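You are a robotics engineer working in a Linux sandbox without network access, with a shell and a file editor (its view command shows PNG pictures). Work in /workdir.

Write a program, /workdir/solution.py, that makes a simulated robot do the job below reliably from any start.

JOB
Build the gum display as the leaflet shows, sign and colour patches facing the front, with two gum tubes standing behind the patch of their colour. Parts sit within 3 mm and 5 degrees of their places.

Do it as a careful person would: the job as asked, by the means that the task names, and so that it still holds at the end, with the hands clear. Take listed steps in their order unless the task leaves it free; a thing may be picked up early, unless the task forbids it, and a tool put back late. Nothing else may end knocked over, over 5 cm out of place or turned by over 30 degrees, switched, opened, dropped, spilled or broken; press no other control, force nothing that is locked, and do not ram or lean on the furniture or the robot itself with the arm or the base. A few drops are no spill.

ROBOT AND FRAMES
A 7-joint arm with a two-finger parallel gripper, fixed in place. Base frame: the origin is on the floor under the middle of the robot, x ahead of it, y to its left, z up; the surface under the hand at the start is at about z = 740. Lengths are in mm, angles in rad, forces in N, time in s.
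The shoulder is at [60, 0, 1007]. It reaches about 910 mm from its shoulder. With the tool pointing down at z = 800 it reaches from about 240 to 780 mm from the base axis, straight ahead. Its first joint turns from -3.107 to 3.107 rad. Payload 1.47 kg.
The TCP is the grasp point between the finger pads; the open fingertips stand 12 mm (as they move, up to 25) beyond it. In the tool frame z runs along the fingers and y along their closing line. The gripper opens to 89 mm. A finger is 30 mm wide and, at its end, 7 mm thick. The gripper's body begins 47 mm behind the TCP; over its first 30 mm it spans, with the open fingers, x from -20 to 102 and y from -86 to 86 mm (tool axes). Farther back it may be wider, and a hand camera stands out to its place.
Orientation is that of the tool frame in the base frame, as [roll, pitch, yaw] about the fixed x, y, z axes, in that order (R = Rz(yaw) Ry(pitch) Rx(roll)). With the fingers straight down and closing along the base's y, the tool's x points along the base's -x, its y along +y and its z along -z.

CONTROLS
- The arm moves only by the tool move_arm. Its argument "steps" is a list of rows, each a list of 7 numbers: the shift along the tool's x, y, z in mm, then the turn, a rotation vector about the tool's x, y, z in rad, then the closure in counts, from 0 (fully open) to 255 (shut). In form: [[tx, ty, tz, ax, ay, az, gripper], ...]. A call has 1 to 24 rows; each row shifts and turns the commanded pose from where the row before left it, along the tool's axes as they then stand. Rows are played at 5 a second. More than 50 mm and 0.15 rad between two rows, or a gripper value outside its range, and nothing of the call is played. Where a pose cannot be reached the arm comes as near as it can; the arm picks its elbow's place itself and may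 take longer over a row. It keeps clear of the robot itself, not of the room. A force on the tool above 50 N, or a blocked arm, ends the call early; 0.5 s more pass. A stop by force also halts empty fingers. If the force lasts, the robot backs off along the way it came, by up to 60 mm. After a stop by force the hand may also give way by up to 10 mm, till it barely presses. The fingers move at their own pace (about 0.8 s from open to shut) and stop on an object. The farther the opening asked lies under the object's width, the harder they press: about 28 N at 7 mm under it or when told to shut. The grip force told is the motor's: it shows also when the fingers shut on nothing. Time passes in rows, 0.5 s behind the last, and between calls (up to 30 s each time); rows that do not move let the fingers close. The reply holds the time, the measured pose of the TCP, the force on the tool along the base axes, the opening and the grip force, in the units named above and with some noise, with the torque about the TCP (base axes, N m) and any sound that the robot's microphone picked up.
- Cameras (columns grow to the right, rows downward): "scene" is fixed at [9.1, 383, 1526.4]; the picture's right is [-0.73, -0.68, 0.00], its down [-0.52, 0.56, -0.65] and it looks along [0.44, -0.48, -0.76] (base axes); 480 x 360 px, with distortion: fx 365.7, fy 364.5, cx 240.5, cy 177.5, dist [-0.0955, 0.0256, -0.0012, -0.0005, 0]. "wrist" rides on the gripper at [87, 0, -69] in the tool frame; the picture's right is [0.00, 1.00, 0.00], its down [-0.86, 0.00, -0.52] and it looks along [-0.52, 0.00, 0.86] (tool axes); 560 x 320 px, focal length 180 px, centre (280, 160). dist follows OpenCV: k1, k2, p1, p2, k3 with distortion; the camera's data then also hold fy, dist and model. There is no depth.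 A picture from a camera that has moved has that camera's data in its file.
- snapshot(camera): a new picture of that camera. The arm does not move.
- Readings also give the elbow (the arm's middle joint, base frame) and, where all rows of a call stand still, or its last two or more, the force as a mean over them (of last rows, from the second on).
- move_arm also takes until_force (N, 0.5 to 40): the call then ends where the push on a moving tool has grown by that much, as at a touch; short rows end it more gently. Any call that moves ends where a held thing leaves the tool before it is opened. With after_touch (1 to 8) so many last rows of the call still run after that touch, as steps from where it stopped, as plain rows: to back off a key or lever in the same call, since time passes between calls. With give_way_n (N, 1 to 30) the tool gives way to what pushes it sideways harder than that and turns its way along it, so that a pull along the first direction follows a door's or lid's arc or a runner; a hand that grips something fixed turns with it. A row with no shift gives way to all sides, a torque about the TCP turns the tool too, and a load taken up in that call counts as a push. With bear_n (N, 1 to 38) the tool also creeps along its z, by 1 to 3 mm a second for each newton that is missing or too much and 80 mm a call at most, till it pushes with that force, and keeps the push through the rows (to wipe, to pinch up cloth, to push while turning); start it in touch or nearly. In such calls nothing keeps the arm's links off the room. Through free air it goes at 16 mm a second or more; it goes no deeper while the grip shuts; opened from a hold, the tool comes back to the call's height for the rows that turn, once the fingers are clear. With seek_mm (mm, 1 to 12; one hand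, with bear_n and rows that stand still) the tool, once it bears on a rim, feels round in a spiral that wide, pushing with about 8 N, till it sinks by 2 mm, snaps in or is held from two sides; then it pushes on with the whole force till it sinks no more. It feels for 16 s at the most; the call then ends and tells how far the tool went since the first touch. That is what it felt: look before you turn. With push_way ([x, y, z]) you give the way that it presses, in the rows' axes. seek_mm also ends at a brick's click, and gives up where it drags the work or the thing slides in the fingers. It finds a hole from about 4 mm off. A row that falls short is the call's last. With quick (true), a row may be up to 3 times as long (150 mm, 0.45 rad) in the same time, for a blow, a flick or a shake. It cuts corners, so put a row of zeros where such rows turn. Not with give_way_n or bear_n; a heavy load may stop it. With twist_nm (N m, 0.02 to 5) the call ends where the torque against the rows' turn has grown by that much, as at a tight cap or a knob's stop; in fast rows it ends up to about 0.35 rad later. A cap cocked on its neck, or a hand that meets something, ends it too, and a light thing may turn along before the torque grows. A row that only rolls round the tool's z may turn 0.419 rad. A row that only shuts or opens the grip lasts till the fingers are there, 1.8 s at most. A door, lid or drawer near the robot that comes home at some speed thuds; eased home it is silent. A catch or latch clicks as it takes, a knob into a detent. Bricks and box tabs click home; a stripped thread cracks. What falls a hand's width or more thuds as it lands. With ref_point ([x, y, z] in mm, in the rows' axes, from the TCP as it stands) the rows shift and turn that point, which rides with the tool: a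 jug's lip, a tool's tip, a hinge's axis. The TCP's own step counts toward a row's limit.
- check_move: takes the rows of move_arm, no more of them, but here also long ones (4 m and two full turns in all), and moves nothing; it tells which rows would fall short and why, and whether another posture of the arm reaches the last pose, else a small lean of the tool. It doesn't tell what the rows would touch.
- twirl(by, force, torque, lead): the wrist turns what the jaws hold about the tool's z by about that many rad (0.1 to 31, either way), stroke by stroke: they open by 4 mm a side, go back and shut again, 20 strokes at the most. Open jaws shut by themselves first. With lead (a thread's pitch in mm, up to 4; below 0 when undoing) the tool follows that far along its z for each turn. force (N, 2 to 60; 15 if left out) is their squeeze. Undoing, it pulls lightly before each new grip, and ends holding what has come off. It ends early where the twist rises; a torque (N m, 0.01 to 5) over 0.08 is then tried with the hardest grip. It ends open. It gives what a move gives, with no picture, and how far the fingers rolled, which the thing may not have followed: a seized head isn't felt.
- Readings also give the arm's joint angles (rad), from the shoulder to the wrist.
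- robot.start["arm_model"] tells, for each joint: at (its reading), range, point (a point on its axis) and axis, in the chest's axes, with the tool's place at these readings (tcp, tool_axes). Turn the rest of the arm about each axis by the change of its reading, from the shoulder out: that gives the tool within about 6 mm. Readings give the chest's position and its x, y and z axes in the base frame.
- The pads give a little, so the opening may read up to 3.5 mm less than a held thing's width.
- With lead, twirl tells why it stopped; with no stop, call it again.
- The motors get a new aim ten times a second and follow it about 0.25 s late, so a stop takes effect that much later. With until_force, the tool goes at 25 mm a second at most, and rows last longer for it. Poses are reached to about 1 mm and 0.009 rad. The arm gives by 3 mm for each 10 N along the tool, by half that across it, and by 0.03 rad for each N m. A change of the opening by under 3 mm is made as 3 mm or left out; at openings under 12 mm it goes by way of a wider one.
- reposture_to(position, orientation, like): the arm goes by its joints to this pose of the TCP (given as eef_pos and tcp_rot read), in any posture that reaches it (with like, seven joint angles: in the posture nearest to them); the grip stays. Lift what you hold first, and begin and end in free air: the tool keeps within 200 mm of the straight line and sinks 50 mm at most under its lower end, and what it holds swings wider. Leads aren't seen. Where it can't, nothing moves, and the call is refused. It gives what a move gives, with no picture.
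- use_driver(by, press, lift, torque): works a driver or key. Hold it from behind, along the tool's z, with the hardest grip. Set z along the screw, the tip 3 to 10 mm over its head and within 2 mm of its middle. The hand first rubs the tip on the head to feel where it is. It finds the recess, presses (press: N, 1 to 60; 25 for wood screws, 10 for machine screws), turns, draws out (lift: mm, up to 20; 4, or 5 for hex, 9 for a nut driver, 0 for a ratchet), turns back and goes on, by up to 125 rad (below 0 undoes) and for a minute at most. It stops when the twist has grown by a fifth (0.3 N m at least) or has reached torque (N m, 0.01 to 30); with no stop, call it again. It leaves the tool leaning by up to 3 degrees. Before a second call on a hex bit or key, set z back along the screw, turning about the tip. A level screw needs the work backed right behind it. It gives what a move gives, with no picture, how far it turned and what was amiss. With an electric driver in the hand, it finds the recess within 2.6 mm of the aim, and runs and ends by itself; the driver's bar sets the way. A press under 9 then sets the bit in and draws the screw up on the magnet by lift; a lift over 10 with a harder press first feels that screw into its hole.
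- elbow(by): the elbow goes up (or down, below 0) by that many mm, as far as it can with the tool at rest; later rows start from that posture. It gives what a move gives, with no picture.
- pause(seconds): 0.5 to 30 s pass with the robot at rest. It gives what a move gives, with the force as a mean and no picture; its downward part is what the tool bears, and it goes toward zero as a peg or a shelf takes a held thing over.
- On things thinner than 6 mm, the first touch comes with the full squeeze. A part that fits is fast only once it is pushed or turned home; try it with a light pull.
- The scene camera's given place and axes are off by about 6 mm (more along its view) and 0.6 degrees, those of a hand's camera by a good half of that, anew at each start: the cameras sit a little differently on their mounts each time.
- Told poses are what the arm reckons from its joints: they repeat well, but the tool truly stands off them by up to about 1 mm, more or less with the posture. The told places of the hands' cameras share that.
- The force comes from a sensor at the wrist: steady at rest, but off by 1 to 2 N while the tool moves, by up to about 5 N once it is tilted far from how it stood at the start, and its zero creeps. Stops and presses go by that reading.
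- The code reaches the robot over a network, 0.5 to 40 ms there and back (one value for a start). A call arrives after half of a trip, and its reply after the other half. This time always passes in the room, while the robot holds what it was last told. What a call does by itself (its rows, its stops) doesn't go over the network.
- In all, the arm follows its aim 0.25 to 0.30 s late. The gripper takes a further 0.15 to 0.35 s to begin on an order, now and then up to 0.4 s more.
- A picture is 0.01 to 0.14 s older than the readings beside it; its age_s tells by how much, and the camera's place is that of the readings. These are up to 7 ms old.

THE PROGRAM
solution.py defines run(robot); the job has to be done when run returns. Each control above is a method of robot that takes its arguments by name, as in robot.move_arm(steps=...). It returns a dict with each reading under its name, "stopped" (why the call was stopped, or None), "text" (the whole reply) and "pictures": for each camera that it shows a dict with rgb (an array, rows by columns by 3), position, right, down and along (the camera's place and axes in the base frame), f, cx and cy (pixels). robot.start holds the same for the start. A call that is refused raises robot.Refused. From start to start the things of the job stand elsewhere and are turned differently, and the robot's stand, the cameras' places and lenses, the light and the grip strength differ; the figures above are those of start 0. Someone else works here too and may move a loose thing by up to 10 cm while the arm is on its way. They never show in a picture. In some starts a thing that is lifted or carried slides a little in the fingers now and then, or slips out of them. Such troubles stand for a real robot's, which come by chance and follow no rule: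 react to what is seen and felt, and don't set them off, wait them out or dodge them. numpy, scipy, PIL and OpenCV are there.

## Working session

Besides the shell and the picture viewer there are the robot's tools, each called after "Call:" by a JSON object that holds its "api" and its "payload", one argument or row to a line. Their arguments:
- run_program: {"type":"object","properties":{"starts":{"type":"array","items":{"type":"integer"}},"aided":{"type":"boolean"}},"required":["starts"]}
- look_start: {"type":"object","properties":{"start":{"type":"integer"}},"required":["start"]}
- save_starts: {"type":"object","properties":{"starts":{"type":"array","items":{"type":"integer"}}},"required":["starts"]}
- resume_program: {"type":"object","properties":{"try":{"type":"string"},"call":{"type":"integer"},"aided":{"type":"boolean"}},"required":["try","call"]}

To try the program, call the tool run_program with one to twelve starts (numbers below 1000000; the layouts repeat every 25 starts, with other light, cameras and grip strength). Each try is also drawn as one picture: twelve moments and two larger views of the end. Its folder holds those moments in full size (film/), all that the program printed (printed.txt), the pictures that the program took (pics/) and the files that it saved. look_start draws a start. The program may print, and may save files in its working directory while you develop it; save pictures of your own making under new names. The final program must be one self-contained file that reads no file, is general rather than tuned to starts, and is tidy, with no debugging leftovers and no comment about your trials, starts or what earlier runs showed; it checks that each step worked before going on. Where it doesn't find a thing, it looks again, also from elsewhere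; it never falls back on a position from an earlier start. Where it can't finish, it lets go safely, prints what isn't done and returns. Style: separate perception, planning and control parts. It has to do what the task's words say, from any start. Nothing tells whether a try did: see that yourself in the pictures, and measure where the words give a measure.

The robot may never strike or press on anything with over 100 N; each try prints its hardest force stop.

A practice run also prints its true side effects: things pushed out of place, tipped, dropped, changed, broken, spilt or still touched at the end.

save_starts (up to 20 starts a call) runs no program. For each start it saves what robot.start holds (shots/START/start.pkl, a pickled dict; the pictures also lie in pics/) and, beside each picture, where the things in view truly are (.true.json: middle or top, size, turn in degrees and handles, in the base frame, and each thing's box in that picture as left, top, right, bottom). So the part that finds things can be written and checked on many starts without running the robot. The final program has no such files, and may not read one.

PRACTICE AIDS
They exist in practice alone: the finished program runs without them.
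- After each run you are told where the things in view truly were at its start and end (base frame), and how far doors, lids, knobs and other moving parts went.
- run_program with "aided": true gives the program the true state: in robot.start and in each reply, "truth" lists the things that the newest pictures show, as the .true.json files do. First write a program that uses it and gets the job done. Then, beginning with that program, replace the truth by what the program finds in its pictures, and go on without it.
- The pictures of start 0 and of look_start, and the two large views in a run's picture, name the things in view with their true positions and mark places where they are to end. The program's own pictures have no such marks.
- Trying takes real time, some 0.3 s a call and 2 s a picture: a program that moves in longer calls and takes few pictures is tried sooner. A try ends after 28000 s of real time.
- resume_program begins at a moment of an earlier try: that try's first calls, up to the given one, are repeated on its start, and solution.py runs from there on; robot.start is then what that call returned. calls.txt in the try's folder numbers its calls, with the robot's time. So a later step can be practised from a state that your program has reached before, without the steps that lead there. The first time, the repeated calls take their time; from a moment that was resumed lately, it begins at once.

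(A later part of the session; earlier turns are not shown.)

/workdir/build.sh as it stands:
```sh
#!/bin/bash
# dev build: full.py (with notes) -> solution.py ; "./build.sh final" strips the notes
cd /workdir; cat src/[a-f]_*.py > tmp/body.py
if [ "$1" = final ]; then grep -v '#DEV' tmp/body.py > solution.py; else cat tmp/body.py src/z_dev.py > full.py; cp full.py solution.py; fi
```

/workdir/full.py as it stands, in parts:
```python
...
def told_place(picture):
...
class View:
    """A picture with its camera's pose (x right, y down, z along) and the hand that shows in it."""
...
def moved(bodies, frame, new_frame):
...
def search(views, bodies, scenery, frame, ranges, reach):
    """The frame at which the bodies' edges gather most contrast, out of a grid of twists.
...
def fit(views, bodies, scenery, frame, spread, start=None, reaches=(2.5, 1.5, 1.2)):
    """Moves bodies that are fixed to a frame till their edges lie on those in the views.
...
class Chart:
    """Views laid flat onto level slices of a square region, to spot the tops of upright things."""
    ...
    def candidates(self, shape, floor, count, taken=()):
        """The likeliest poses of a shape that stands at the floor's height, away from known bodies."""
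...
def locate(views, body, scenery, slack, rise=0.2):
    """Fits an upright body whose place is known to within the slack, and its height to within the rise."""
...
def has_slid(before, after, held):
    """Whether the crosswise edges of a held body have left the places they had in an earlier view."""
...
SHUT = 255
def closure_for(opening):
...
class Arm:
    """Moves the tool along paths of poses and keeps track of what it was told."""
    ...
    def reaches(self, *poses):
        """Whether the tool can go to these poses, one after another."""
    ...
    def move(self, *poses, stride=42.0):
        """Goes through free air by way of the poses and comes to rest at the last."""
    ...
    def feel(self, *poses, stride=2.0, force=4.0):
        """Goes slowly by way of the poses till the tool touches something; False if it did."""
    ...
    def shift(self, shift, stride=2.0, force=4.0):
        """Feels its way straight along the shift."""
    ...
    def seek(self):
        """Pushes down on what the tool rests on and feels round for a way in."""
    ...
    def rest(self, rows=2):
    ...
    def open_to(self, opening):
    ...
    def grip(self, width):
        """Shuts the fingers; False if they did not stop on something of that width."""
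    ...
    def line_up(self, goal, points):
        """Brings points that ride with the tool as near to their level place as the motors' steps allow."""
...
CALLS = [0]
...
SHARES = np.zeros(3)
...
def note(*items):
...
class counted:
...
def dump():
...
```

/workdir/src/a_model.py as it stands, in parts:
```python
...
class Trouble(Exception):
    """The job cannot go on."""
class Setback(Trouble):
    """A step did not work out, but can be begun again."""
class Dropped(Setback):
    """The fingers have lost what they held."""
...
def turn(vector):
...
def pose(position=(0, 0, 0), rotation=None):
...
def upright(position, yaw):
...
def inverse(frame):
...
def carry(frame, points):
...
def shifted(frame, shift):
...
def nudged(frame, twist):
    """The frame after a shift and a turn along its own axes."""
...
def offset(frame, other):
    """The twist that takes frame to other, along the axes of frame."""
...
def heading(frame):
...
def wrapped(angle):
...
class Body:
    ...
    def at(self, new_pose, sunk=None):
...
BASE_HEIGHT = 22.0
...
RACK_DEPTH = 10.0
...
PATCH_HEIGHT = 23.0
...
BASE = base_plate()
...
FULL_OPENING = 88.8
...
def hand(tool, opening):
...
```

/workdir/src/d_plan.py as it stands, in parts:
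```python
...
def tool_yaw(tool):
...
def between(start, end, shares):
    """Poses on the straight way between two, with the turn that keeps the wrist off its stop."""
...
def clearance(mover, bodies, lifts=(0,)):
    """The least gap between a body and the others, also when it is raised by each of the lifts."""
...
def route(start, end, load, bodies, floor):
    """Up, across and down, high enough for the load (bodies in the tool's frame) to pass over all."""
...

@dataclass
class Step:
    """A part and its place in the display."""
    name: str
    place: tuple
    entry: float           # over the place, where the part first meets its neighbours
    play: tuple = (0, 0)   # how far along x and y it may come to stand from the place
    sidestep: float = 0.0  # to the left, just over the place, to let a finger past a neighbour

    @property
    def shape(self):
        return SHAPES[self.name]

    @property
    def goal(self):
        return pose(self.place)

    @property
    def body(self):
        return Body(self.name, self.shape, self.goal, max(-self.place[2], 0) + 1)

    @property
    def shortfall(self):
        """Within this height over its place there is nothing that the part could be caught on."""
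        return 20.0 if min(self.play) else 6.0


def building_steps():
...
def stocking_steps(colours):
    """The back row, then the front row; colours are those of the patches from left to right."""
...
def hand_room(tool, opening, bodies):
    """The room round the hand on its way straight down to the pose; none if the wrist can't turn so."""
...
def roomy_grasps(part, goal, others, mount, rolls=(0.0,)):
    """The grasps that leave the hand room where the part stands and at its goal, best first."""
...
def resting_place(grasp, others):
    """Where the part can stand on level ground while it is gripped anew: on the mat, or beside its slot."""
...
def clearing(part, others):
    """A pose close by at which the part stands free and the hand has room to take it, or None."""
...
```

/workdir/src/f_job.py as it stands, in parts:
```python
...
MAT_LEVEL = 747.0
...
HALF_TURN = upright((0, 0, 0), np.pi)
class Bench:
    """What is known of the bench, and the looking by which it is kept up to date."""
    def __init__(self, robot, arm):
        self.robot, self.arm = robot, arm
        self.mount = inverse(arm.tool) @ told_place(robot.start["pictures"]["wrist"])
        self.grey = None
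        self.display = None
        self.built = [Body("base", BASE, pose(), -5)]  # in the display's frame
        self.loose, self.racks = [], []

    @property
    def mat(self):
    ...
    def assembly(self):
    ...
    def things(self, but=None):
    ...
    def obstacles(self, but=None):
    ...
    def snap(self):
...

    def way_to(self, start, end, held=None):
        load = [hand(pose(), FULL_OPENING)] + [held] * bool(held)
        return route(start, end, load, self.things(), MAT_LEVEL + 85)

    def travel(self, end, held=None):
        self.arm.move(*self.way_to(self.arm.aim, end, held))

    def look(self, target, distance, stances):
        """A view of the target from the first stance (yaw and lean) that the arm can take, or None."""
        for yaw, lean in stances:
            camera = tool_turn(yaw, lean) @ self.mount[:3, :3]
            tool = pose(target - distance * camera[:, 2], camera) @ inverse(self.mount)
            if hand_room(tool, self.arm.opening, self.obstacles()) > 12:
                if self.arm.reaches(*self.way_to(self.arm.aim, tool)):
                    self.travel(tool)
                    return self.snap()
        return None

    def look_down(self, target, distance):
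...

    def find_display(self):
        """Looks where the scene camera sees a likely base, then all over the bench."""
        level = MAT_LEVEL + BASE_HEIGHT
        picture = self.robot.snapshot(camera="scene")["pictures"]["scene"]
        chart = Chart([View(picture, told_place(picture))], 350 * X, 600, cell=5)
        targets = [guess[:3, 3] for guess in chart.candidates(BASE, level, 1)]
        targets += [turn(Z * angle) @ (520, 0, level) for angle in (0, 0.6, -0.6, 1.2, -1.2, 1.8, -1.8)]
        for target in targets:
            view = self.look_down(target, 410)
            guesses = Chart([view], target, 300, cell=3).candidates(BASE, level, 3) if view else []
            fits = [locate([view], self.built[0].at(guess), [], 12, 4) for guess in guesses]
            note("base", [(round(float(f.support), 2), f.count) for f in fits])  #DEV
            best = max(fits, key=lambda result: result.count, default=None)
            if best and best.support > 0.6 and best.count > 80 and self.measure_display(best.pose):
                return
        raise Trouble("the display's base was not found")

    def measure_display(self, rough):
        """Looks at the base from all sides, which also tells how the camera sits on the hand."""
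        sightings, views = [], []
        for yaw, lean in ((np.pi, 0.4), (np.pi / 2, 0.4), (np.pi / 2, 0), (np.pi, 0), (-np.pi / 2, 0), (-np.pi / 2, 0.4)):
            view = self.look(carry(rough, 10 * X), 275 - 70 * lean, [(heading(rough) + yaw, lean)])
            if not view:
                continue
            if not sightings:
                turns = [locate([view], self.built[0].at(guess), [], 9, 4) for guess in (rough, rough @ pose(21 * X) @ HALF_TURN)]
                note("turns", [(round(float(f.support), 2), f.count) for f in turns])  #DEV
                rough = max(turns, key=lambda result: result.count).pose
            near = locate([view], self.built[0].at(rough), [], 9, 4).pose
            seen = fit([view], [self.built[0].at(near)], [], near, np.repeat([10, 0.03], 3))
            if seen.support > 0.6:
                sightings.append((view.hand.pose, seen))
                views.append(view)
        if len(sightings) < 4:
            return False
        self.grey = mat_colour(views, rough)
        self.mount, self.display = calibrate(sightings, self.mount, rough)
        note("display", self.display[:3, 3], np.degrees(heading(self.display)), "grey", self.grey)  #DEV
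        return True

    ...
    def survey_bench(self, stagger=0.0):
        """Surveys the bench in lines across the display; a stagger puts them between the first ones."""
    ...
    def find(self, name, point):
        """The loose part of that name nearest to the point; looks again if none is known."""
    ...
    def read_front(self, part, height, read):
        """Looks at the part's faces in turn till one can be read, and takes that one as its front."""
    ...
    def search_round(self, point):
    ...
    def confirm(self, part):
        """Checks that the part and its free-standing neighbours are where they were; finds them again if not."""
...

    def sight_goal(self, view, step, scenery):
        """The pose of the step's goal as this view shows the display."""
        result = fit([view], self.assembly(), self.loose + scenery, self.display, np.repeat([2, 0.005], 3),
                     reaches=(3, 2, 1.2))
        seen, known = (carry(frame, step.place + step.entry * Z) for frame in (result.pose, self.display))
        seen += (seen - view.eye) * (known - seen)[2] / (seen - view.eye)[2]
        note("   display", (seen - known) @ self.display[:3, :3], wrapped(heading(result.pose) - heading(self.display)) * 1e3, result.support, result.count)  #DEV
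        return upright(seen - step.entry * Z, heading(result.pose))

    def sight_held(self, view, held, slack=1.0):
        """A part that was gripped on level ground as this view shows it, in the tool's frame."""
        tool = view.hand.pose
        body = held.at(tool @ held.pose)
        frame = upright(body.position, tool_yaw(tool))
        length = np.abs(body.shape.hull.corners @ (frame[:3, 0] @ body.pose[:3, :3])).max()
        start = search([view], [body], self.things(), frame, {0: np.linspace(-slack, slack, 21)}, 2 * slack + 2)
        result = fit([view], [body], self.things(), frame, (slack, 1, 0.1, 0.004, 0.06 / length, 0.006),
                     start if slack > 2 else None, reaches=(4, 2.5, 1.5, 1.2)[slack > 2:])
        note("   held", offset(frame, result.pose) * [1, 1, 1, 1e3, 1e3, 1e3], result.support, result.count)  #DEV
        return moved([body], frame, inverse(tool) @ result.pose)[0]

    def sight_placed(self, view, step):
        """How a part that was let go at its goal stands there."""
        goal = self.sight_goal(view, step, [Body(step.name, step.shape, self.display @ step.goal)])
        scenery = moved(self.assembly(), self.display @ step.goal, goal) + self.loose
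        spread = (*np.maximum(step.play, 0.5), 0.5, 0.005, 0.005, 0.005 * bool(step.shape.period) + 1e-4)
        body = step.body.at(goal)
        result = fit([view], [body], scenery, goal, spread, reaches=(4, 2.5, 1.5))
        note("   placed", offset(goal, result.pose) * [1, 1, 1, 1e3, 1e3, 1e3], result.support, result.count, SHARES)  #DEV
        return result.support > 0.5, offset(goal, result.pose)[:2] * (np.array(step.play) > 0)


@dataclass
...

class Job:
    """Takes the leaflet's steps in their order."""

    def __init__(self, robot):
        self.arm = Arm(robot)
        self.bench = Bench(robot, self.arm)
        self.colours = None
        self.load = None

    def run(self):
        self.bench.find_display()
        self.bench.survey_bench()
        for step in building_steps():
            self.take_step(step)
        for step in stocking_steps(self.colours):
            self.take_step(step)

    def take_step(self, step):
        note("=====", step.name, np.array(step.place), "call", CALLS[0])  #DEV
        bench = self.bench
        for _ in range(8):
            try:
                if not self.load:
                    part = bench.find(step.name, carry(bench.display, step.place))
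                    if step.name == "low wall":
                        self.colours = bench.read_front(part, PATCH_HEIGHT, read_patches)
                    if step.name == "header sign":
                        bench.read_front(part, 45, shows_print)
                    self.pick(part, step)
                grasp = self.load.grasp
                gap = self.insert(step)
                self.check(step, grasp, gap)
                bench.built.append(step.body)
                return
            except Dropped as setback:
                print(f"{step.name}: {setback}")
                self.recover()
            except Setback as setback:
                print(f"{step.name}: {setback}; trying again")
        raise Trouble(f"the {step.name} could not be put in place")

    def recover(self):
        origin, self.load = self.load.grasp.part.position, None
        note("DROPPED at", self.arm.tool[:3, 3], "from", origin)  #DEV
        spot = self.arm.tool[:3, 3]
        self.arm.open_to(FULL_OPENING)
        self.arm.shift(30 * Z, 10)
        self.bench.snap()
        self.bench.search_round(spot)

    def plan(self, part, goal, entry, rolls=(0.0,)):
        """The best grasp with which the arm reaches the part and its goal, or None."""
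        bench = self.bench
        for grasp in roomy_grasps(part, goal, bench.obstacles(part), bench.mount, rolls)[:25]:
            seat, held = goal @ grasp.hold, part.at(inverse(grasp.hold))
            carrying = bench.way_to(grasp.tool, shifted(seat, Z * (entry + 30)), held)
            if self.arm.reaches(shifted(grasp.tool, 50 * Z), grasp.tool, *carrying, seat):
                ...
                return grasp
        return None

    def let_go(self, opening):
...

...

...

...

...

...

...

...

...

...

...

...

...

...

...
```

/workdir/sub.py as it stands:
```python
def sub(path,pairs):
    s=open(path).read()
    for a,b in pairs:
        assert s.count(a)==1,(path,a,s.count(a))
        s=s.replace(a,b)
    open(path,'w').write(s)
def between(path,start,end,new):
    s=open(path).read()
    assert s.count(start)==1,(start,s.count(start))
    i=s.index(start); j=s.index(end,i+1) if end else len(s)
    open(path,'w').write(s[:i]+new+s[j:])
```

```bash
cd /workdir && sed -n '/=====/,$p' runs/022_start19/log.txt | cut -c1-220; echo; sed -n '/=====/,$p' runs/022_start3/log.txt | grep "=====\|gap\|slide\|REGRIP\|PRESS\|RIGHT\|placed\|touched\|SOUND\|grasp \[" | grep -v "at grasp" | cut -c1-150
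```

```text
===== side panel [  0. -95. -14.] call 59
grasp [ 5.    0.   73.15] [180.   0.] [15. 15.]
   snap 62
   see side panel [-1.2   0.06 -0.    0.61 -0.25  1.96] 0.8 72 82 [0.73 0.88 0.87]
   see purple gum tube [0. 0. 0. 0. 0. 0.] 0.0 0 0 [0.73 0.88 0.87]
   see white gum tube [-0.19  0.7  -0.   -0.13 -0.03 -0.  ] 0.6 13 18 [0.5 0.7 0.7]
   see teal gum tube [0. 0. 0. 0. 0. 0.] 0.0 0 0 [0.5 0.7 0.7]
   see orange gum tube [-0.29  0.07 -0.01 -0.07 -0.16 -0.  ] 0.72 27 28 [0.93 0.5  0.93]
   at grasp [-0.27  0.76 -0.59  1.27  1.69  6.41]
   closed 4.7 26.3 [-0.4, 0.0, 0.2]
   A
   snap 66
   held [-0.63  0.1  -0.   -0.85 -0.03 -0.38] 0.67 73
   snap 71
   slide 0.0 7.11
   held [ 0.11 -0.14  0.    0.64 -0.03 -1.6 ] 0.64 66
   display [-0.06 -0.13 -0.  ] -3.56 0.93 318
   stopped: 74 stopped in row 6: touch [664.  254.3 841.6] [0.0, -0.1, 0.0] 4.7
   gap 11.2 [0.0, -0.1, 0.0] [ -0.33   0.78 -11.2    1.8   -1.74   1.16]
   SEEK gap 0.6 [3.8, 4.5, 6.5] [-6.15  1.63 -0.61  8.82 16.25 -1.91]
move error [ 4.25 -0.22 -6.78  1.84 13.11 13.9 ]
   snap 80
   display [-2.8  -1.21 -0.  ] -13.22 0.69 263
   placed [-0.62  0.07  0.23 -3.05 -6.42 -7.23] 0.69 62 [0.5  0.94 0.88]
===== side panel [  0.  95. -14.] call 80
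check: would fall short: row 3, 4, 5, 6, 7, 8, 9, 10 (row 3: the arm is stretched; short by 64.0 mm and 0.0 rad; another posture of the arm reaches the last pose)
check: would fall short: row 3, 7, 8, 9, 10 (row 3: the arm is stretched; short by 9.0 mm and 0.0 rad; another posture of the arm reaches the last pose)
check: would fall short: row 3, 4, 5, 6, 7, 8, 9, 10 (row 3: the arm is stretched; short by 69.0 mm and 0.0 rad; another posture of the arm reaches the last pose)
check: would fall short: row 2, 3, 4, 5, 6, 7, 8, 9, 10 (row 2: the arm is stretched; short by 13.0 mm and 0.0 rad; another posture of the arm reaches the last pose)
check: would fall short: row 2, 3, 4, 5, 6, 7, 8, 9, 10, 11 (row 2: the arm is stretched; short by 34.0 mm and 0.035 rad; another posture of the arm reaches the last pose)
check: would fall short: row 3, 7, 8, 9, 10 (row 3: the arm is stretched; short by 10.0 mm and 0.0 rad; another posture of the arm reaches the last pose)
check: would fall short: row 3, 4, 5, 6, 7, 8, 9, 10 (row 3: the arm is stretched; short by 69.0 mm and 0.0 rad; another posture of the arm reaches the last pose)
check: would fall short: row 3, 4, 5, 6, 7, 8, 9, 10 (row 3: the arm is stretched; short by 39.0 mm and 0.017 rad; another posture of the arm reaches the last pose)
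check: would fall short: row 2, 3, 4, 5, 6, 7, 8, 9, 10, 11 (row 2: the arm is stretched; short by 17.0 mm and 0.0 rad; another posture of the arm reaches the last pose)
grasp [-2.28  0.   72.05] [180.    17.19] [15. 15.]
move error [ 0.09 -0.43 -1.56 -7.47  3.43  3.84]
   snap 93
   see side panel [ 0.09  0.81  0.01 -0.23  0.32 -0.62] 0.68 59 64 [0.45 0.98 0.91]
   see purple gum tube [0. 0. 0. 0. 0. 0.] 0.0 0 0 [0.45 0.98 0.91]
   see orange gum tube [-0.92  1.03  0.   -0.03 -0.03  0.  ] 0.58 7 10 [0.5  0.5  0.67]
   at grasp [ 0.34 -0.09 -0.49 -2.37 -0.1   2.32]
   closed 5.2 26.6 [0.4, -0.5, 0.5]
   A
   snap 97
   held [ 0.25 -0.09  0.02 -0.19  0.03 -1.49] 0.82 58
move error [-1.4   0.79 -0.09  2.15 -0.37 -2.16]
   snap 104
   slide 0.29 6.5
   held [-0.47  0.19 -0.    0.41 -0.07  0.16] 0.59 51
   display [ 0.07 -1.7   0.  ] -11.68 0.3 125
   stopped: 108 stopped in row 5: touch [526.7 384.4 844.9] [0.2, 2.9, 0.6] 5.2
   gap 15.52 [0.2, 2.9, 0.6] [  5.76   0.23 -14.47   3.29   4.1    9.84]
   SEEK gap 5.12 [-1.8, 3.1, 3.5] [ 2.47 -0.4  -4.6   4.16  2.06 -2.56]
   stopped: 110 stopped in row 2: it sank and bears again, or is held from two sides [524.1 382.4 834.3] [-0.8, 0.0, 1.1] 5.2
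   SEEK gap 4.92 [-0.8, 0.0, 1.1] [ -0.49  -0.16  -5.3   -0.68  -1.92 -10.21]
   snap 114
   display [-0.08 -1.81  0.  ] -8.53 0.23 107
   placed [ 0.23  0.3   0.07 -1.94  4.06 -1.29] 0.62 59 [0.36 0.95 0.87]
   stopped: 116 stopped in row 13: touch [524.6 385.6 863.8] [0.3, 0.2, 0.1] 0.0
   PRESS True 2.89

===== side panel [  0. -95. -14.] call 59
grasp [ 5.    0.   73.15] [180.   0.] [15. 15.]
   slide 0.0 6.8
   gap 12.93 [-0.6, 0.2, 0.1] [ -0.24  -0.08 -12.93   2.33  -0.6    0.29]
   SEEK gap -0.07 [0.7, 0.0, 0.3] [-2.24 -0.44  0.07 -8.86 -0.61  4.29]
   placed [-0.51 -0.05  0.57 -0.27 -1.88 -2.08] 0.71 59 [0.5  0.98 0.92]
===== side panel [  0.  95. -14.] call 80
grasp [ 5.    0.   73.15] [180.   0.] [15. 15.]
   slide 0.0 6.8
   gap 12.4 [-0.2, -0.4, 0.0] [  0.08   0.03 -12.4    3.12  -0.38   0.98]
   SEEK gap -0.1 [0.0, -0.3, 1.0] [-0.55 -0.54  0.1  -2.88 -7.38 -1.02]
   placed [-0.52  0.28  0.75 -4.56  2.82 -3.05] 0.88 61 [0.8  0.98 0.97]
===== step block [24.  0.  0.] call 101
grasp [ 0.    0.   41.07] [90.  0.] [15.    5.37]
   slide 0.0 9.96
   gap 0.37 [0.3, -0.1, 0.4] [ 0.34 -0.29 -0.37 -0.35 -3.68  3.33]
   placed [ 0.09 -0.98  0.83  6.18  0.27 -3.15] 0.96 143 [0.98 0.94 0.97]
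===== tall wall [48.  0.  0.] call 126
grasp [ 0.    0.   68.62] [90.  0.] [15. 15.]
   slide 0.03 6.38
   gap 0.46 [0.0, 0.0, 0.5] [ 0.27  0.07 -0.46  0.86 -1.53  3.13]
   placed [ 0.02 -0.75  0.8   2.1   0.35 -2.27] 0.88 113 [0.94 0.83 0.93]
===== medium wall [0 0 0] call 152
grasp [ 0.    0.   58.62] [90.  0.] [5.64 9.48]
   slide 0.0 6.88
   gap 0.41 [0.1, 0.3, 0.4] [ 0.47 -0.4  -0.41  2.   -1.04  3.43]
   placed [-0.17 -0.89  0.97  2.39 -1.14  2.25] 0.95 133 [0.99 0.91 0.99]
===== low wall [-48.   0.   0.] call 178
grasp [ 0.    0.   40.62] [90.  0.] [8.79 5.64]
   slide 0.02 7.38
   gap 0.12 [-0.8, 0.2, 0.7] [ 0.61 -0.03 -0.12 -1.33  2.25  0.01]
   placed [-0.18 -0.94  0.83  0.76 -0.77 -0.49] 0.9 121 [0.98 0.83 0.98]
===== lane divider [ 0.  47.5 30. ] call 207
grasp [-24.     0.    40.82] [180.   0.] [5.5 3.2]
   slide 0.0 1.36
   gap -0.05 [-0.2, 0.2, 0.6] [ 0.76 -0.19  0.05  4.35 -0.3  -3.16]
   placed [ 0.59 -0.21 -0.09  0.45  2.23  1.64] 0.87 73 [0.75 0.99 0.99]
===== lane divider [ 0.  0. 30.] call 233
grasp [24.    0.   45.42] [180.   0.] [ 5.5  10.28]
   slide 0.0 1.19
   gap -0.03 [-0.5, -0.6, 0.3] [ 0.03  0.28  0.03  3.69  2.49 -1.88]
   placed [-0.01  0.02 -0.03 -0.14 -0.75 -1.85] 0.73 60 [0.5  0.97 0.95]
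===== lane divider [  0.  -47.5  30. ] call 259
grasp [24.    0.   45.42] [180.   0.] [ 5.5  10.21]
   slide 0.0 1.36
   gap 22.2 [-0.7, 0.3, 0.0] [ -0.32  -0.09 -22.2    1.53   2.71  -1.78]
   SEEK gap 0.6 [0.3, 0.1, 0.6] [-2.44  1.03 -0.6   1.59 12.7  -8.79]
   placed [-0.25 -0.04 -0.02 -0.65 -3.98  2.56] 0.86 55 [0.75 0.96 0.97]
===== sign post [ 76. -75. -14.] call 284
grasp [  0.     0.   129.99] [180.   0.] [ 7.08 15.  ]
   slide 0.03 6.18
   gap 0.17 [-0.4, 0.0, 0.7] [ 0.48 -0.17 -0.17 -1.27 -1.17  2.44]
   placed [ 0.    0.09 -0.01 -2.03 -0.35 -0.19] 0.64 38 [0.5  0.97 0.78]
===== sign post [ 76.  75. -14.] call 305
grasp [  0.     0.   129.99] [180.   0.] [ 7.08 15.  ]
   slide 0.16 9.0
   gap 0.51 [0.2, 0.0, 0.0] [ 0.81 -0.03 -0.51  0.97  1.7   0.71]
   placed [ 0.15  0.17 -0.06 -2.68  2.76  0.35] 0.77 45 [0.68 0.97 0.87]
===== header sign [76.  0. 91.] call 330
grasp [ 0.    0.   62.49] [90.  0.] [15. 15.]
   slide 0.0 0.0
   gap 0.69 [-0.5, 0.4, 0.1] [ 0.07 -0.74 -0.69 -1.25  1.01  2.83]
   placed [ 0.18 -1.67 -0.02  0.01 -1.03  0.18] 0.74 108 [0.98 0.5  0.98]
===== teal gum tube [24.   71.25 28.  ] call 362
grasp [-4.84  0.   83.88] [180.    11.46] [12.74 15.  ]
   slide 0.03 11.88
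   gap 0.33 [-0.4, -0.2, 0.8] [ 0.51  0.28 -0.23  2.24 -0.27 -2.01]
   placed [-0.07 -0.14 -0.27 -1.31 -2.61  0.  ] 0.75 37 [0.94 0.7  0.81]
===== orange gum tube [24.   23.75 28.  ] call 388
grasp [-4.84  0.   83.88] [180.    11.46] [ 2.2  11.15]
   slide 0.05 11.93
   gap 0.05 [-0.9, 0.6, 1.3] [ 1.02  0.09  0.16 -2.02 -0.55 -1.94]
   placed [ 0.19 -0.16 -0.27 -0.19 -3.46 -0.  ] 0.96 45 [0.94 0.96 0.98]
===== purple gum tube [ 24.   -23.75  28.  ] call 409
grasp [-4.84  0.   83.88] [180.    11.46] [ 2.2  12.77]
   slide 0.12 11.93
   gap 0.22 [-0.8, -0.2, 0.9] [ 0.03  0.11 -0.22  0.25  1.55  0.72]
   placed [-0.11 -0.01 -0.29 -0.06 -3.23  0.  ] 0.85 40 [0.94 0.83 0.87]
===== white gum tube [ 24.   -71.25  28.  ] call 431
grasp [-4.84  0.   83.88] [180.    11.46] [ 2.2 15. ]
   slide 0.03 12.09
   gap 0.08 [-0.6, 0.3, 0.9] [ 0.34  0.52 -0.01  0.78 -5.3   0.34]
   placed [ 0.14 -0.22 -0.17  1.24 -2.44 -0.  ] 0.91 45 [0.94 0.88 0.94]
===== teal gum tube [-24.    71.25   0.  ] call 452
grasp [-4.84  0.   89.88] [180.    11.46] [ 4.95 14.55]
   slide 0.1 12.48
   gap 0.17 [-0.4, 0.3, 1.4] [ 0.97 -0.46  0.03 -3.07 -3.76  0.46]
   placed [ 0.12  0.23 -0.2  -1.4  -1.94  0.  ] 0.79 38 [0.94 0.71 0.87]
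===== orange gum tube [-24.    23.75   0.  ] call 477
grasp [-4.84  0.   86.88] [180.    11.46] [ 2.02 11.16]
   slide 0.05 12.09
   gap 0.46 [0.0, 0.3, 0.8] [ 0.76  0.36 -0.32  5.56 -1.34 -0.09]
   placed [-0.03 -0.03 -0.22 -1.3  -2.56 -0.  ] 0.93 42 [0.94 0.9  0.96]
===== purple gum tube [-24.   -23.75   0.  ] call 501
grasp [-4.84  0.   86.88] [180.    11.46] [ 2.02 15.  ]
   slide 0.9 12.09
   gap 3.45 [-0.9, 0.0, 3.0] [ 0.99  2.24 -3.32 -3.8   3.66 -0.46]
   placed [ 0.43 -3.04 -0.25  0.56 -2.6   0.  ] 0.79 38 [0.94 0.71 0.87]
   PRESS True 1.27
   SET RIGHT [ 0.43 -3.04] 1.93
   placed [ 0.46  0.34 -0.26 -0.23 -2.39  0.  ] 0.76 37 [0.94 0.67 0.84]
   PRESS True 1.23
===== white gum tube [-24.   -71.25   0.  ] call 539
grasp [-4.84  0.   86.88] [180.    11.46] [ 2.02 15.  ]
   slide 0.14 11.94
   gap 0.16 [-0.2, 0.1, 0.9] [ 0.22 -0.36 -0.12 -2.58 -4.47 -2.29]
   placed [-0.47  1.02 -0.21  0.86 -2.94  0.  ] 0.96 43 [0.94 0.95 0.98]
```

```bash
cd /workdir
python - <<'E'
from sub import *
sub('src/f_job.py',[
("        self.loose, self.racks = [], []\n","        self.loose, self.racks = [], []\n        self.held = None  # the part in the fingers, in the tool's frame\n"),
('''    def way_to(self, start, end, held=None):
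        load = [hand(pose(), FULL_OPENING)] + [held] * bool(held)
        return route(start, end, load, self.things(), MAT_LEVEL + 85)

    def travel(self, end, held=None):
        self.arm.move(*self.way_to(self.arm.aim, end, held))
''','''    def way_to(self, start, end, held):
        load = [hand(pose(), FULL_OPENING)] + [held] * bool(held)
        return route(start, end, load, self.things(), MAT_LEVEL + 85)

    def travel(self, end):
        self.arm.move(*self.way_to(self.arm.aim, end, self.held))
'''),
("self.arm.reaches(*self.way_to(self.arm.aim, tool))","self.arm.reaches(*self.way_to(self.arm.aim, tool, self.held))"),
])
between('src/f_job.py','    def find_display(self):','    def measure_display(','''    def spot_base(self, target):
        """The rough pose of the base, but for a half turn, if it lies near the target."""
        view = self.look_down(target, 410)
        guesses = Chart([view], target, 300, cell=3).candidates(BASE, target[2], 3) if view else []
        fits = [locate([view], self.built[0].at(guess), [], 12, 4) for guess in guesses]
        note("base", [(round(float(f.support), 2), f.count) for f in fits])  #DEV
        return max(fits, key=lambda result: result.count, default=None)

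    def find_display(self):
        """Looks where the scene camera sees a likely base, then all over the bench."""
        level = MAT_LEVEL + BASE_HEIGHT
        picture = self.robot.snapshot(camera="scene")["pictures"]["scene"]
        chart = Chart([View(picture, told_place(picture))], 350 * X, 600, cell=5)
        targets = [guess[:3, 3] for guess in chart.candidates(BASE, level, 1)]
        targets += [turn(Z * angle) @ (520, 0, level) for angle in (0, 0.6, -0.6, 1.2, -1.2, 1.8, -1.8)]
        for target in targets:
            best = self.spot_base(target)
            if best and best.support > 0.6 and best.count > 80 and self.measure_display(best.pose):
                return
        raise Trouble("the display's base was not found")

    def find_display_again(self):
        """Looks for the display from above when it is not where it was."""
        former, best = self.display, self.spot_base(self.display[:3, 3])
        view = self.snap()
        for guess in [former] + ([best.pose, best.pose @ pose(21 * X) @ HALF_TURN] if best else []):
            self.display = upright((*guess[:2, 3], former[2, 3]), heading(guess))
            if abs(wrapped(heading(guess) - heading(former))) < 1.5 and self.track(view, np.zeros(3)):
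                return
        self.display = former
        raise Trouble("the display was not found again")

''')
between('src/f_job.py','    def sight_goal(','    def sight_held(','''    def track(self, view, point, extra=()):
        """Sets the display's pose by this view, most exactly at the given point of it; False if it isn't seen."""
        bodies = self.assembly()
        scenery = [*self.loose, *extra, *moved([self.held] * bool(self.held), pose(), view.hand.pose)]
        shifts, yaws = np.linspace(-10, 10, 17), np.linspace(-0.04, 0.04, 9)
        starts = self.display, search([view], bodies, scenery, self.display, {0: shifts, 1: shifts, 5: yaws}, 20)
        spread = (4, 4, 2, 0.005, 0.005, 0.015)
        result = max((fit([view], bodies, scenery, self.display, spread, start, (3, 2, 1.2)) for start in starts),
                     key=lambda result: result.count)
        seen, known = carry(result.pose, point), carry(self.display, point)
        seen += (seen - view.eye) * (known - seen)[2] / (seen - view.eye)[2]
        note("   display", (seen - known) @ self.display[:3, :3], wrapped(heading(result.pose) - heading(self.display)) * 1e3, result.support, result.count)  #DEV
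        if result.support > 0.5:
            self.display = upright(seen, heading(result.pose)) @ pose(-point)
        return result.support > 0.5

''')
between('src/f_job.py','    def sight_placed(','@dataclass\nclass Load','''    def sight_placed(self, view, step):
        """Whether a part that was let go shows at its goal, and how far beside it."""
        self.track(view, step.mouth, [step.body.at(self.display @ step.goal)])
        body = step.body.at(self.display @ step.goal)
        spread = (*np.maximum(step.play, 0.5), 0.5, 0.005, 0.005, 0.005 * bool(step.shape.period) + 1e-4)
        result = fit([view], [body], self.things(), body.pose, spread, reaches=(4, 2.5, 1.5))
        note("   placed", offset(body.pose, result.pose) * [1, 1, 1, 1e3, 1e3, 1e3], result.support, result.count, SHARES)  #DEV
        return result.support > 0.5, offset(body.pose, result.pose)[:2] * (np.array(step.play) > 0)


''')
sub('src/d_plan.py',[('''    @property
    def body(self):''','''    @property
    def mouth(self):
        return self.place + self.entry * Z

    @property
    def body(self):''')])
between('src/f_job.py','@dataclass\nclass Load',None,'''class Job:
    """Takes the leaflet's steps in their order."""

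    def __init__(self, robot):
        self.arm = Arm(robot)
        self.bench = Bench(robot, self.arm)
        self.colours = None
        self.grasp = None       # the latest one, with the part where it was taken from
        self.grip_view = None   # of the held part as it was gripped

    def run(self):
        self.bench.find_display()
        self.bench.survey_bench()
        for step in building_steps():
            self.take_step(step)
        for step in stocking_steps(self.colours):
            self.take_step(step)

    def take_step(self, step):
        note("=====", step.name, np.array(step.place), "call", CALLS[0])  #DEV
        bench = self.bench
        for _ in range(8):
            try:
                if not bench.held:
                    part = bench.find(step.name, carry(bench.display, step.place))
                    if step.name == "low wall":
                        self.colours = bench.read_front(part, PATCH_HEIGHT, read_patches)
                    if step.name == "header sign":
                        bench.read_front(part, 45, shows_print)
                    self.pick(part, step)
                self.check(step, self.insert(step))
                bench.built.append(step.body)
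                return
            except Dropped as setback:
                print(f"{step.name}: {setback}")
                self.recover()
            except Setback as setback:
                print(f"{step.name}: {setback}; trying again")
        raise Trouble(f"the {step.name} could not be put in place")

    def recover(self):
        self.bench.held = None
        note("DROPPED at", self.arm.tool[:3, 3], "from", self.grasp.part.position)  #DEV
        spot = self.arm.tool[:3, 3]
        self.arm.open_to(FULL_OPENING)
        self.arm.shift(30 * Z, 10)
        self.bench.snap()
        self.bench.search_round(spot)

    def plan(self, part, goal, entry, rolls=(0.0,)):
        """The best grasp with which the arm reaches the part and its goal, or None."""
        bench = self.bench
        for grasp in roomy_grasps(part, goal, bench.obstacles(part), bench.mount, rolls)[:25]:
            seat, held = goal @ grasp.hold, part.at(inverse(grasp.hold))
            carrying = bench.way_to(grasp.tool, shifted(seat, Z * (entry + 30)), held)
            if self.arm.reaches(shifted(grasp.tool, 55 * Z), grasp.tool, *carrying, seat):
                note("grasp", grasp.hold[:3, 3], np.degrees([tool_yaw(grasp.hold), np.arccos(-grasp.hold[2, 2])]), grasp.rooms)  #DEV
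                return grasp
        return None

    def let_go(self, opening):
        """Opens the fingers and takes the hand up."""
        self.arm.open_to(opening)
        self.bench.held = None
        self.arm.shift(Z * (self.grasp.depth + 2), 5, force=10)
        self.arm.move(shifted(self.arm.aim, Z * (50 - self.grasp.depth)))

    def give_up_grasp(self, reason):
        self.let_go(self.grasp.opening)
        self.bench.search_round(self.grasp.part.position)
        raise Setback(reason)

    def close_on(self, part, grasp):
        """Takes a last look at the part, goes down to it and grips it."""
        arm, bench = self.arm, self.bench
        arm.closure = closure_for(grasp.opening)
        bench.travel(shifted(grasp.tool, 55 * Z))
        part.pose = grasp.part.pose
        if not bench.confirm(part):
            raise Setback("things have been moved")
        bench.loose.remove(part)
        self.grasp = grasp = replace(grasp, part=part)
        arm.feel(shifted(grasp.tool, 44 * Z), grasp.tool, stride=4, force=6)
        arm.rest()
        note("   at grasp", offset(grasp.tool, arm.tool) * [1, 1, 1, 1e3, 1e3, 1e3])  #DEV
        if arm.tool[2, 3] > grasp.tool[2, 3] + 4:
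            self.give_up_grasp("the fingers met something on their way down")
        if not arm.grip(grasp.width):
            self.give_up_grasp("the fingers did not close on it")
        bench.held = part.at(inverse(grasp.hold))

    def drag_clear(self, part):
        """Takes a part by a slanted grip and sets it down where the hand has room for a proper one."""
        arm, bench = self.arm, self.bench
        spot = clearing(part, bench.obstacles(part))
        grasp = spot is not None and self.plan(part, spot, 0, rolls=(0.2, -0.2, 0.3, -0.3, 0.4, -0.4))
        if not grasp:
            raise Trouble(f"the hand has no room to take the {part.name}")
        self.close_on(part, grasp)
        lifted = shifted(arm.aim, 3 * Z)
        arm.feel(lifted, shifted(lifted, spot[:3, 3] - part.position), stride=4, force=10)
        arm.shift(-5 * Z, 1)
        self.let_go(grasp.opening)
        bench.search_round(spot[:3, 3])

    def pick(self, part, step):
        arm, bench = self.arm, self.bench
        grasp = self.plan(part, bench.display @ step.goal @ pose(Y * step.sidestep), step.entry)
        if not grasp:
            self.drag_clear(part)
            raise Setback("it had to be drawn clear first")
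        self.close_on(part, grasp)
        self.sight_grip(part.pose, part.sunk + 2)
        if not arm.shift(Z * (part.sunk + 10), 4, force=15):
            arm.feel(self.grasp.tool)
            self.give_up_grasp("it did not come free")

    def sight_grip(self, ground, sunk, slack=1.0):
        """Sees how the fingers hold a part that stands at about the given pose."""
        slip = offset(ground @ self.grasp.hold, self.arm.tool) * (1, 0, 1, 0, 1, 0)
        note("   A")  #DEV
        self.grip_view = self.bench.snap()
        held = self.grasp.part.at(inverse(nudged(self.grasp.hold, slip)), sunk)
        self.bench.held = self.bench.sight_held(self.grip_view, held, slack)

    def bring(self, goal, height):
        """Carries the held part to a height over its goal; False if it touched something on its way down."""
        tool = shifted(goal @ inverse(self.bench.held.pose), height * Z)
        self.bench.travel(shifted(tool, 22 * Z))
        clear = self.arm.feel(tool, stride=4)
        self.arm.rest()
        return clear

    def regrip(self):
        """Stands the held part on level ground, where it settles between loosened fingers, and grips it anew."""
        arm, bench, grasp = self.arm, self.bench, self.grasp
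        ground = resting_place(grasp, bench.things())
        note("REGRIP")  #DEV
        if self.bring(ground, 14) and arm.shift(-18 * Z):
            raise Trouble(f"the {grasp.part.name} found no ground to stand on")
        note("   touched", arm.tool[2, 3] - (ground @ grasp.hold)[2, 3])  #DEV
        if grasp.part.name == "sign post":
            self.sight_grip(ground, -1, 3)
        for _ in range(3 * (grasp.part.name != "sign post")):
            arm.open_to(grasp.width + 5)
            arm.feel(ground @ grasp.hold)
            if not arm.grip(grasp.width):
                raise Dropped("it left the fingers as it was gripped anew")
            self.sight_grip(ground, -1, 10)
            ground = arm.tool @ bench.held.pose
            if np.linalg.norm(offset(ground @ grasp.hold, arm.tool)[:3]) < 2:
                break
        arm.shift(10 * Z, 4, force=15)

    def insert(self, step):
        """Puts the held part in its place and lets go; gives how far short of the place the hand stopped."""
        arm, bench = self.arm, self.bench
        for attempt in range(5):
            clear = self.bring(bench.display @ step.goal, step.entry + 8)
            view, hover = bench.snap(), arm.aim
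            if not bench.track(view, step.mouth):
                bench.find_display_again()
                continue
            steady = clear and not has_slid(self.grip_view, view, bench.held)
            if steady or attempt > 1 or min(step.play) > 0:
                held = bench.sight_held(view, replace(bench.held, sunk=-1)) if steady else bench.held
                gap = self.lower(held, bench.display @ step.goal, step)
                if gap < step.shortfall:
                    self.let_go(self.grasp.width + 2 * self.grasp.gap)
                    return gap
                arm.shift(Z * (hover[2, 3] - arm.aim[2, 3]), 3, force=15)
            self.regrip()
        raise Trouble(f"the {step.name} does not go in")

    def lower(self, held, goal, step):
        """Lowers the held part to its goal, seeking the way in where it is caught; gives the height left."""
        arm, seat = self.arm, goal @ inverse(held.pose)
        above = shifted(seat, Z * (step.entry + 4))
        if arm.feel(above):
            arm.rest()
            arm.line_up(above, carry(held.pose, 0.9 * np.array(held.shape.bounds) * (1, 1, 0)))
            bottom = shifted(arm.aim, Z * (seat[2, 3] - arm.tool[2, 3]))
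            aside = goal[:3, 1] * step.sidestep
            stops = [28 * Z, 20 * Z + aside, 2 * Z + aside, Z] if step.sidestep else []
            arm.feel(*(shifted(bottom, stop) for stop in stops + [-6 * Z]), force=8)
        before, gap = np.inf, arm.tool[2, 3] - seat[2, 3]
        note("   gap", gap, arm.reading["force"], offset(seat, arm.tool) * [1, 1, 1, 1e3, 1e3, 1e3])  #DEV
        while step.shortfall < gap < before - 1.5 and not min(step.play):
            arm.seek()
            before, gap = gap, arm.tool[2, 3] - seat[2, 3]
            note("   SEEK gap", gap, arm.reading["force"], offset(seat, arm.tool) * [1, 1, 1, 1e3, 1e3, 1e3])  #DEV
        return gap

    def check(self, step, gap):
        """Makes sure that a part that was let go sits in its place, by sight and, in doubt, by touch."""
        bench = self.bench
        for _ in range(3):
            view = step.name == "header sign" and bench.look_down(carry(bench.display, step.place + 60 * Z - 50 * X), 210)
            seen, miss = bench.sight_placed(view or bench.snap(), step)
            if (gap > 2.5 or not seen) and not self.press_home(step):
                raise Trouble(f"the {step.name} does not sit in its place")
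            if not seen or np.linalg.norm(miss) < 2 or not self.set_right(step, miss):
                return
            gap = 0

    def press_home(self, step):
        """Presses on the part's top with shut fingers; False if the top isn't where it belongs."""
        arm, bench = self.arm, self.bench
        body = step.body.at(bench.display @ step.goal)
        above = shifted(body.pose @ self.grasp.hold, Z * (self.grasp.depth + 20))
        arm.closure = SHUT
        bench.travel(above)
        touched = not arm.shift(-28 * Z, force=8)
        room = clearance(hand(arm.tool, 0), [body])
        note("   PRESS", touched, room)  #DEV
        arm.move(shifted(above, 20 * Z))
        return touched and abs(room) < 4

    def set_right(self, step, miss):
        """Moves a part that stands beside its place by that miss; False if the hand has no room for it."""
        arm, bench, grasp = self.arm, self.bench, self.grasp
        seat = bench.display @ step.goal @ grasp.hold
        tool, opening = shifted(seat, bench.display[:3, :2] @ miss), grasp.width + 2 * grasp.gap
        note("   SET RIGHT", miss, hand_room(tool, opening, bench.things()))  #DEV
        if hand_room(tool, opening, bench.things()) < 0.5:
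            return False
        arm.closure = closure_for(opening)
        bench.travel(shifted(tool, Z * (grasp.depth + 10)))
        if arm.feel(tool) and arm.grip(grasp.width):
            arm.feel(shifted(tool, 2 * Z), shifted(seat, 2 * Z), shifted(seat, -3 * Z), stride=1)
        self.let_go(opening)
        return True

    def stand_down(self):
        """Puts back what the fingers still hold and takes the hand clear."""
        if self.bench.held:
            part = self.grasp.part
            self.bring(part.pose, RACK_DEPTH + 8)
            self.lower(self.bench.held, part.pose, Step(part.name, (0, 0, 0), RACK_DEPTH))
            self.let_go(self.grasp.opening)
        self.arm.shift(100 * Z, 20, force=10)


def run(robot):
    robot = counted(robot)  #DEV
    job = Job(robot)
    try:
        job.run()
    except Trouble as trouble:
        print("Not finished:", trouble)
    finally:  #DEV
        dump()  #DEV
    job.stand_down()
    dump()  #DEV
''')
E
./build.sh && python -c "import full"
cat > rs.py <<'E'
import sys,re,glob
for r in sys.argv[1:]:
    L=open(r+'/log.txt').read().split('\n'); print('##',r, open(r+'/printed.txt').read().strip().replace('\n',' | ')[:600])
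    out=[]
    num=lambda l:[float(x) for x in re.findall(r'-?\d+\.?\d*(?:e-?\d+)?',l)]
    for l in L:
        s=l.strip()
        if s.startswith('====='): out.append('\n '+s[6:s.index('[')].replace(' gum tube','').replace('lane ','').replace('side ','').strip()+'@'+s.split()[-1])
        elif not out: continue
        elif s.startswith('slide') and num(s)[0]>.35: out.append('SLID%.2f'%num(s)[0])
        elif s.startswith('gap'): out.append('g%.1f'%num(s)[0])
        elif s.startswith('SEEK'): q=num(s); out.append('SEEK%.1f(%.1f,%.1f)'%(q[0],q[4],q[5]))
        elif s.startswith('placed'): q=num(s); out.append('p(%.1f,%.1f)%.2f'%(q[0],q[1],q[6]))
        elif s.startswith('display') and (num(s)[4]<.7 or max(map(abs,num(s)[:2]))>2): q=num(s); out.append('D(%.1f,%.1f,%.0f)%.2f'%(q[0],q[1],q[3],q[4]))
        elif s.startswith(('REGRIP','PRESS','SET RIGHT','touched','DROPPED','gone','SOUND')): out.append(s[:70])
    print(' '.join(out).replace('\n ',' |'))
E
```

```text
(no output)
```

Call:
{"api": "run_program", "payload": {
  "starts": [19,4,16,1],
  "aided": true
}}

```text
start 19: the program ran to its end; ended at 1012 s after 624 calls; force stops 0; side effects: none; picture: runs/023_start19/film.png
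truly, at the start (base frame, mm): side panel middle [719.0, 175.0, 802.0], turned -45.0 degrees; side panel middle [800.0, 94.0, 802.0], turned -45.0 degrees; step block middle [409.0, 457.0, 763.0], turned -45.0 degrees; low wall middle [299.0, 309.0, 776.0], turned -45.0 degrees; medium wall middle [353.0, 363.0, 785.0], turned -45.0 degrees; tall wall middle [326.0, 336.0, 790.0], turned -45.0 degrees; lane divider middle [692.0, 202.0, 777.0], turned -45.0 degrees; lane divider middle [746.0, 148.0, 777.0], turned -45.0 degrees; lane divider middle [773.0, 121.0, 777.0], turned -45.0 degrees; sign post middle [435.0, 541.0, 820.0], turned -45.0 degrees; sign post middle [491.0, 484.0, 820.0], turned -45.0 degrees; header sign middle [380.0, 390.0, 789.0], turned -45.0 degrees; teal gum tube middle [605.0, 113.0, 787.0], turned -10.0 degrees; teal gum tube middle [605.0, 17.0, 787.0], turned -61.0 degrees; orange gum tube middle [708.0, 36.0, 787.0], turned 34.0 degrees; orange gum tube middle [509.0, 113.0, 787.0], turned -95.0 degrees
truly, at the end (base frame, mm): side panel middle [661.0, 251.0, 806.0], turned -45.0 degrees; side panel middle [527.0, 386.0, 806.0], turned -45.0 degrees; step block middle [610.0, 335.0, 785.0], turned -45.0 degrees; low wall middle [560.0, 284.0, 794.0], turned -45.0 degrees; medium wall middle [594.0, 318.0, 803.0], turned -45.0 degrees; tall wall middle [628.0, 352.0, 808.0], turned -45.0 degrees; lane divider middle [560.0, 352.0, 825.0], turned -45.0 degrees; lane divider middle [594.0, 318.0, 825.0], turned -45.0 degrees; lane divider middle [628.0, 284.0, 825.0], turned -45.0 degrees; sign post middle [595.0, 425.0, 824.0], turned -45.0 degrees; sign post middle [701.0, 319.0, 824.0], turned -45.0 degrees; header sign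 middle [648.0, 372.0, 898.0], turned -45.0 degrees; teal gum tube middle [560.0, 388.0, 837.0], turned 22.0 degrees; teal gum tube middle [526.0, 351.0, 809.0], turned -18.0 degrees; orange gum tube middle [559.0, 317.0, 809.0], turned 75.0 degrees; orange gum tube middle [594.0, 353.0, 837.0], turned -63.0 degrees
purple gum tube: it slipped out of the fingers

start 4: the program ran to its end; ended at 153 s after 108 calls; force stops 0; side effects: none; picture: runs/023_start4/film.png
truly, at the start (base frame, mm): side panel middle [613.0, 210.0, 802.0], turned -45.0 degrees; side panel middle [694.0, 130.0, 802.0], turned -45.0 degrees; step block middle [303.0, 472.0, 763.0], turned 132.0 degrees; low wall middle [193.0, 344.0, 776.0], turned -45.0 degrees; medium wall middle [247.0, 398.0, 785.0], turned -45.0 degrees; tall wall middle [220.0, 371.0, 790.0], turned -45.0 degrees; lane divider middle [586.0, 237.0, 777.0], turned -45.0 degrees; lane divider middle [640.0, 183.0, 777.0], turned -45.0 degrees; lane divider middle [667.0, 156.0, 777.0], turned -45.0 degrees; sign post middle [329.0, 576.0, 820.0], turned -45.0 degrees; sign post middle [385.0, 520.0, 820.0], turned -45.0 degrees; header sign middle [274.0, 425.0, 789.0], turned -45.0 degrees; teal gum tube middle [499.0, 149.0, 787.0], turned -10.0 degrees; teal gum tube middle [499.0, 52.0, 787.0], turned -61.0 degrees; orange gum tube middle [595.0, 52.0, 787.0], turned 24.0 degrees; orange gum tube middle [403.0, 149.0, 787.0], turned -95.0 degrees
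truly, at the end (base frame, mm): side panel middle [555.0, 287.0, 806.0], turned -45.0 degrees; side panel middle [421.0, 421.0, 806.0], turned -45.0 degrees; step block middle [303.0, 472.0, 763.0], turned 132.0 degrees; low wall middle [193.0, 344.0, 776.0], turned -45.0 degrees; medium wall middle [247.0, 398.0, 785.0], turned -45.0 degrees; tall wall middle [220.0, 371.0, 790.0], turned -45.0 degrees; lane divider middle [586.0, 237.0, 777.0], turned -45.0 degrees; lane divider middle [640.0, 183.0, 777.0], turned -45.0 degrees; lane divider middle [667.0, 156.0, 777.0], turned -45.0 degrees; sign post middle [329.0, 576.0, 820.0], turned -45.0 degrees; sign post middle [385.0, 520.0, 820.0], turned -45.0 degrees; header sign middle [274.0, 425.0, 789.0], turned -45.0 degrees; teal gum tube middle [499.0, 149.0, 787.0], turned -10.0 degrees; teal gum tube middle [499.0, 52.0, 787.0], turned -61.0 degrees; orange gum tube middle [595.0, 52.0, 787.0], turned 24.0 degrees; orange gum tube middle [403.0, 149.0, 787.0], turned -95.0 degrees
Not finished: the hand has no room to take the step block

start 16: the program ran to its end; ended at 176 s after 112 calls; force stops 0; side effects: none; picture: runs/023_start16/film.png
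truly, at the start (base frame, mm): side panel middle [482.0, -335.0, 802.0], turned -90.0 degrees; side panel middle [482.0, -449.0, 802.0], turned -90.0 degrees; step block middle [435.0, 82.0, 763.0], turned 93.0 degrees; low wall middle [280.0, 57.0, 776.0], turned -90.0 degrees; medium wall middle [356.0, 57.0, 785.0], turned -90.0 degrees; tall wall middle [318.0, 57.0, 790.0], turned -90.0 degrees; lane divider middle [482.0, -297.0, 777.0], turned -90.0 degrees; lane divider middle [482.0, -373.0, 777.0], turned -90.0 degrees; lane divider middle [482.0, -411.0, 777.0], turned -90.0 degrees; sign post middle [540.0, 125.0, 820.0], turned -90.0 degrees; sign post middle [540.0, 45.0, 820.0], turned -90.0 degrees; header sign middle [394.0, 57.0, 789.0], turned -90.0 degrees; teal gum tube middle [358.0, -298.0, 787.0], turned -55.0 degrees; teal gum tube middle [290.0, -366.0, 787.0], turned -106.0 degrees; orange gum tube middle [358.0, -434.0, 787.0], turned -21.0 degrees; orange gum tube middle [298.0, -216.0, 787.0], turned 124.0 degrees
truly, at the end (base frame, mm): side panel middle [494.0, -240.0, 806.0], turned -90.0 degrees; side panel middle [494.0, -50.0, 806.0], turned -90.0 degrees; step block middle [435.0, 82.0, 763.0], turned 93.0 degrees; low wall middle [280.0, 57.0, 776.0], turned -90.0 degrees; medium wall middle [356.0, 57.0, 785.0], turned -90.0 degrees; tall wall middle [318.0, 57.0, 790.0], turned -90.0 degrees; lane divider middle [482.0, -297.0, 777.0], turned -90.0 degrees; lane divider middle [482.0, -373.0, 777.0], turned -90.0 degrees; lane divider middle [482.0, -411.0, 777.0], turned -90.0 degrees; sign post middle [540.0, 125.0, 820.0], turned -90.0 degrees; sign post middle [540.0, 45.0, 820.0], turned -90.0 degrees; header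 sign middle [394.0, 57.0, 789.0], turned -90.0 degrees; teal gum tube middle [358.0, -298.0, 787.0], turned -55.0 degrees; teal gum tube middle [290.0, -366.0, 787.0], turned -106.0 degrees; orange gum tube middle [358.0, -434.0, 787.0], turned -21.0 degrees; orange gum tube middle [298.0, -216.0, 787.0], turned 124.0 degrees
Not finished: the hand has no room to take the step block

start 1: the program ran to its end; ended at 917 s after 544 calls; force stops 0; side effects: none; picture: runs/023_start1/film.png
truly, at the start (base frame, mm): side panel middle [578.0, 245.0, 802.0], turned -45.0 degrees; side panel middle [658.0, 165.0, 802.0], turned -45.0 degrees; step block middle [267.0, 528.0, 763.0], turned -45.0 degrees; low wall middle [158.0, 380.0, 776.0], turned -45.0 degrees; medium wall middle [211.0, 433.0, 785.0], turned -45.0 degrees; tall wall middle [184.0, 407.0, 790.0], turned -45.0 degrees; lane divider middle [551.0, 272.0, 777.0], turned -45.0 degrees; lane divider middle [605.0, 219.0, 777.0], turned -45.0 degrees; lane divider middle [631.0, 192.0, 777.0], turned -45.0 degrees; sign post middle [293.0, 612.0, 820.0], turned -45.0 degrees; sign post middle [350.0, 555.0, 820.0], turned -45.0 degrees; header sign middle [238.0, 460.0, 789.0], turned -45.0 degrees; teal gum tube middle [464.0, 184.0, 787.0], turned -10.0 degrees; teal gum tube middle [464.0, 88.0, 787.0], turned -61.0 degrees; orange gum tube middle [560.0, 88.0, 787.0], turned 24.0 degrees; orange gum tube middle [368.0, 184.0, 787.0], turned -95.0 degrees
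truly, at the end (base frame, mm): side panel middle [520.0, 321.0, 806.0], turned -45.0 degrees; side panel middle [386.0, 456.0, 806.0], turned -45.0 degrees; step block middle [469.0, 405.0, 785.0], turned -45.0 degrees; low wall middle [419.0, 355.0, 794.0], turned -45.0 degrees; medium wall middle [453.0, 388.0, 803.0], turned -45.0 degrees; tall wall middle [487.0, 422.0, 808.0], turned -45.0 degrees; lane divider middle [420.0, 422.0, 825.0], turned -45.0 degrees; lane divider middle [453.0, 389.0, 825.0], turned -46.0 degrees; lane divider middle [487.0, 355.0, 825.0], turned -45.0 degrees; sign post middle [453.0, 495.0, 824.0], turned -45.0 degrees; sign post middle [559.0, 389.0, 824.0], turned -45.0 degrees; header sign middle [506.0, 442.0, 898.0], turned -45.0 degrees; teal gum tube middle [420.0, 456.0, 837.0], turned 13.0 degrees; teal gum tube middle [385.0, 422.0, 809.0], turned -30.0 degrees; orange gum tube middle [419.0, 390.0, 809.0], turned 60.0 degrees; orange gum tube middle [454.0, 422.0, 837.0], turned -75.0 degrees
```

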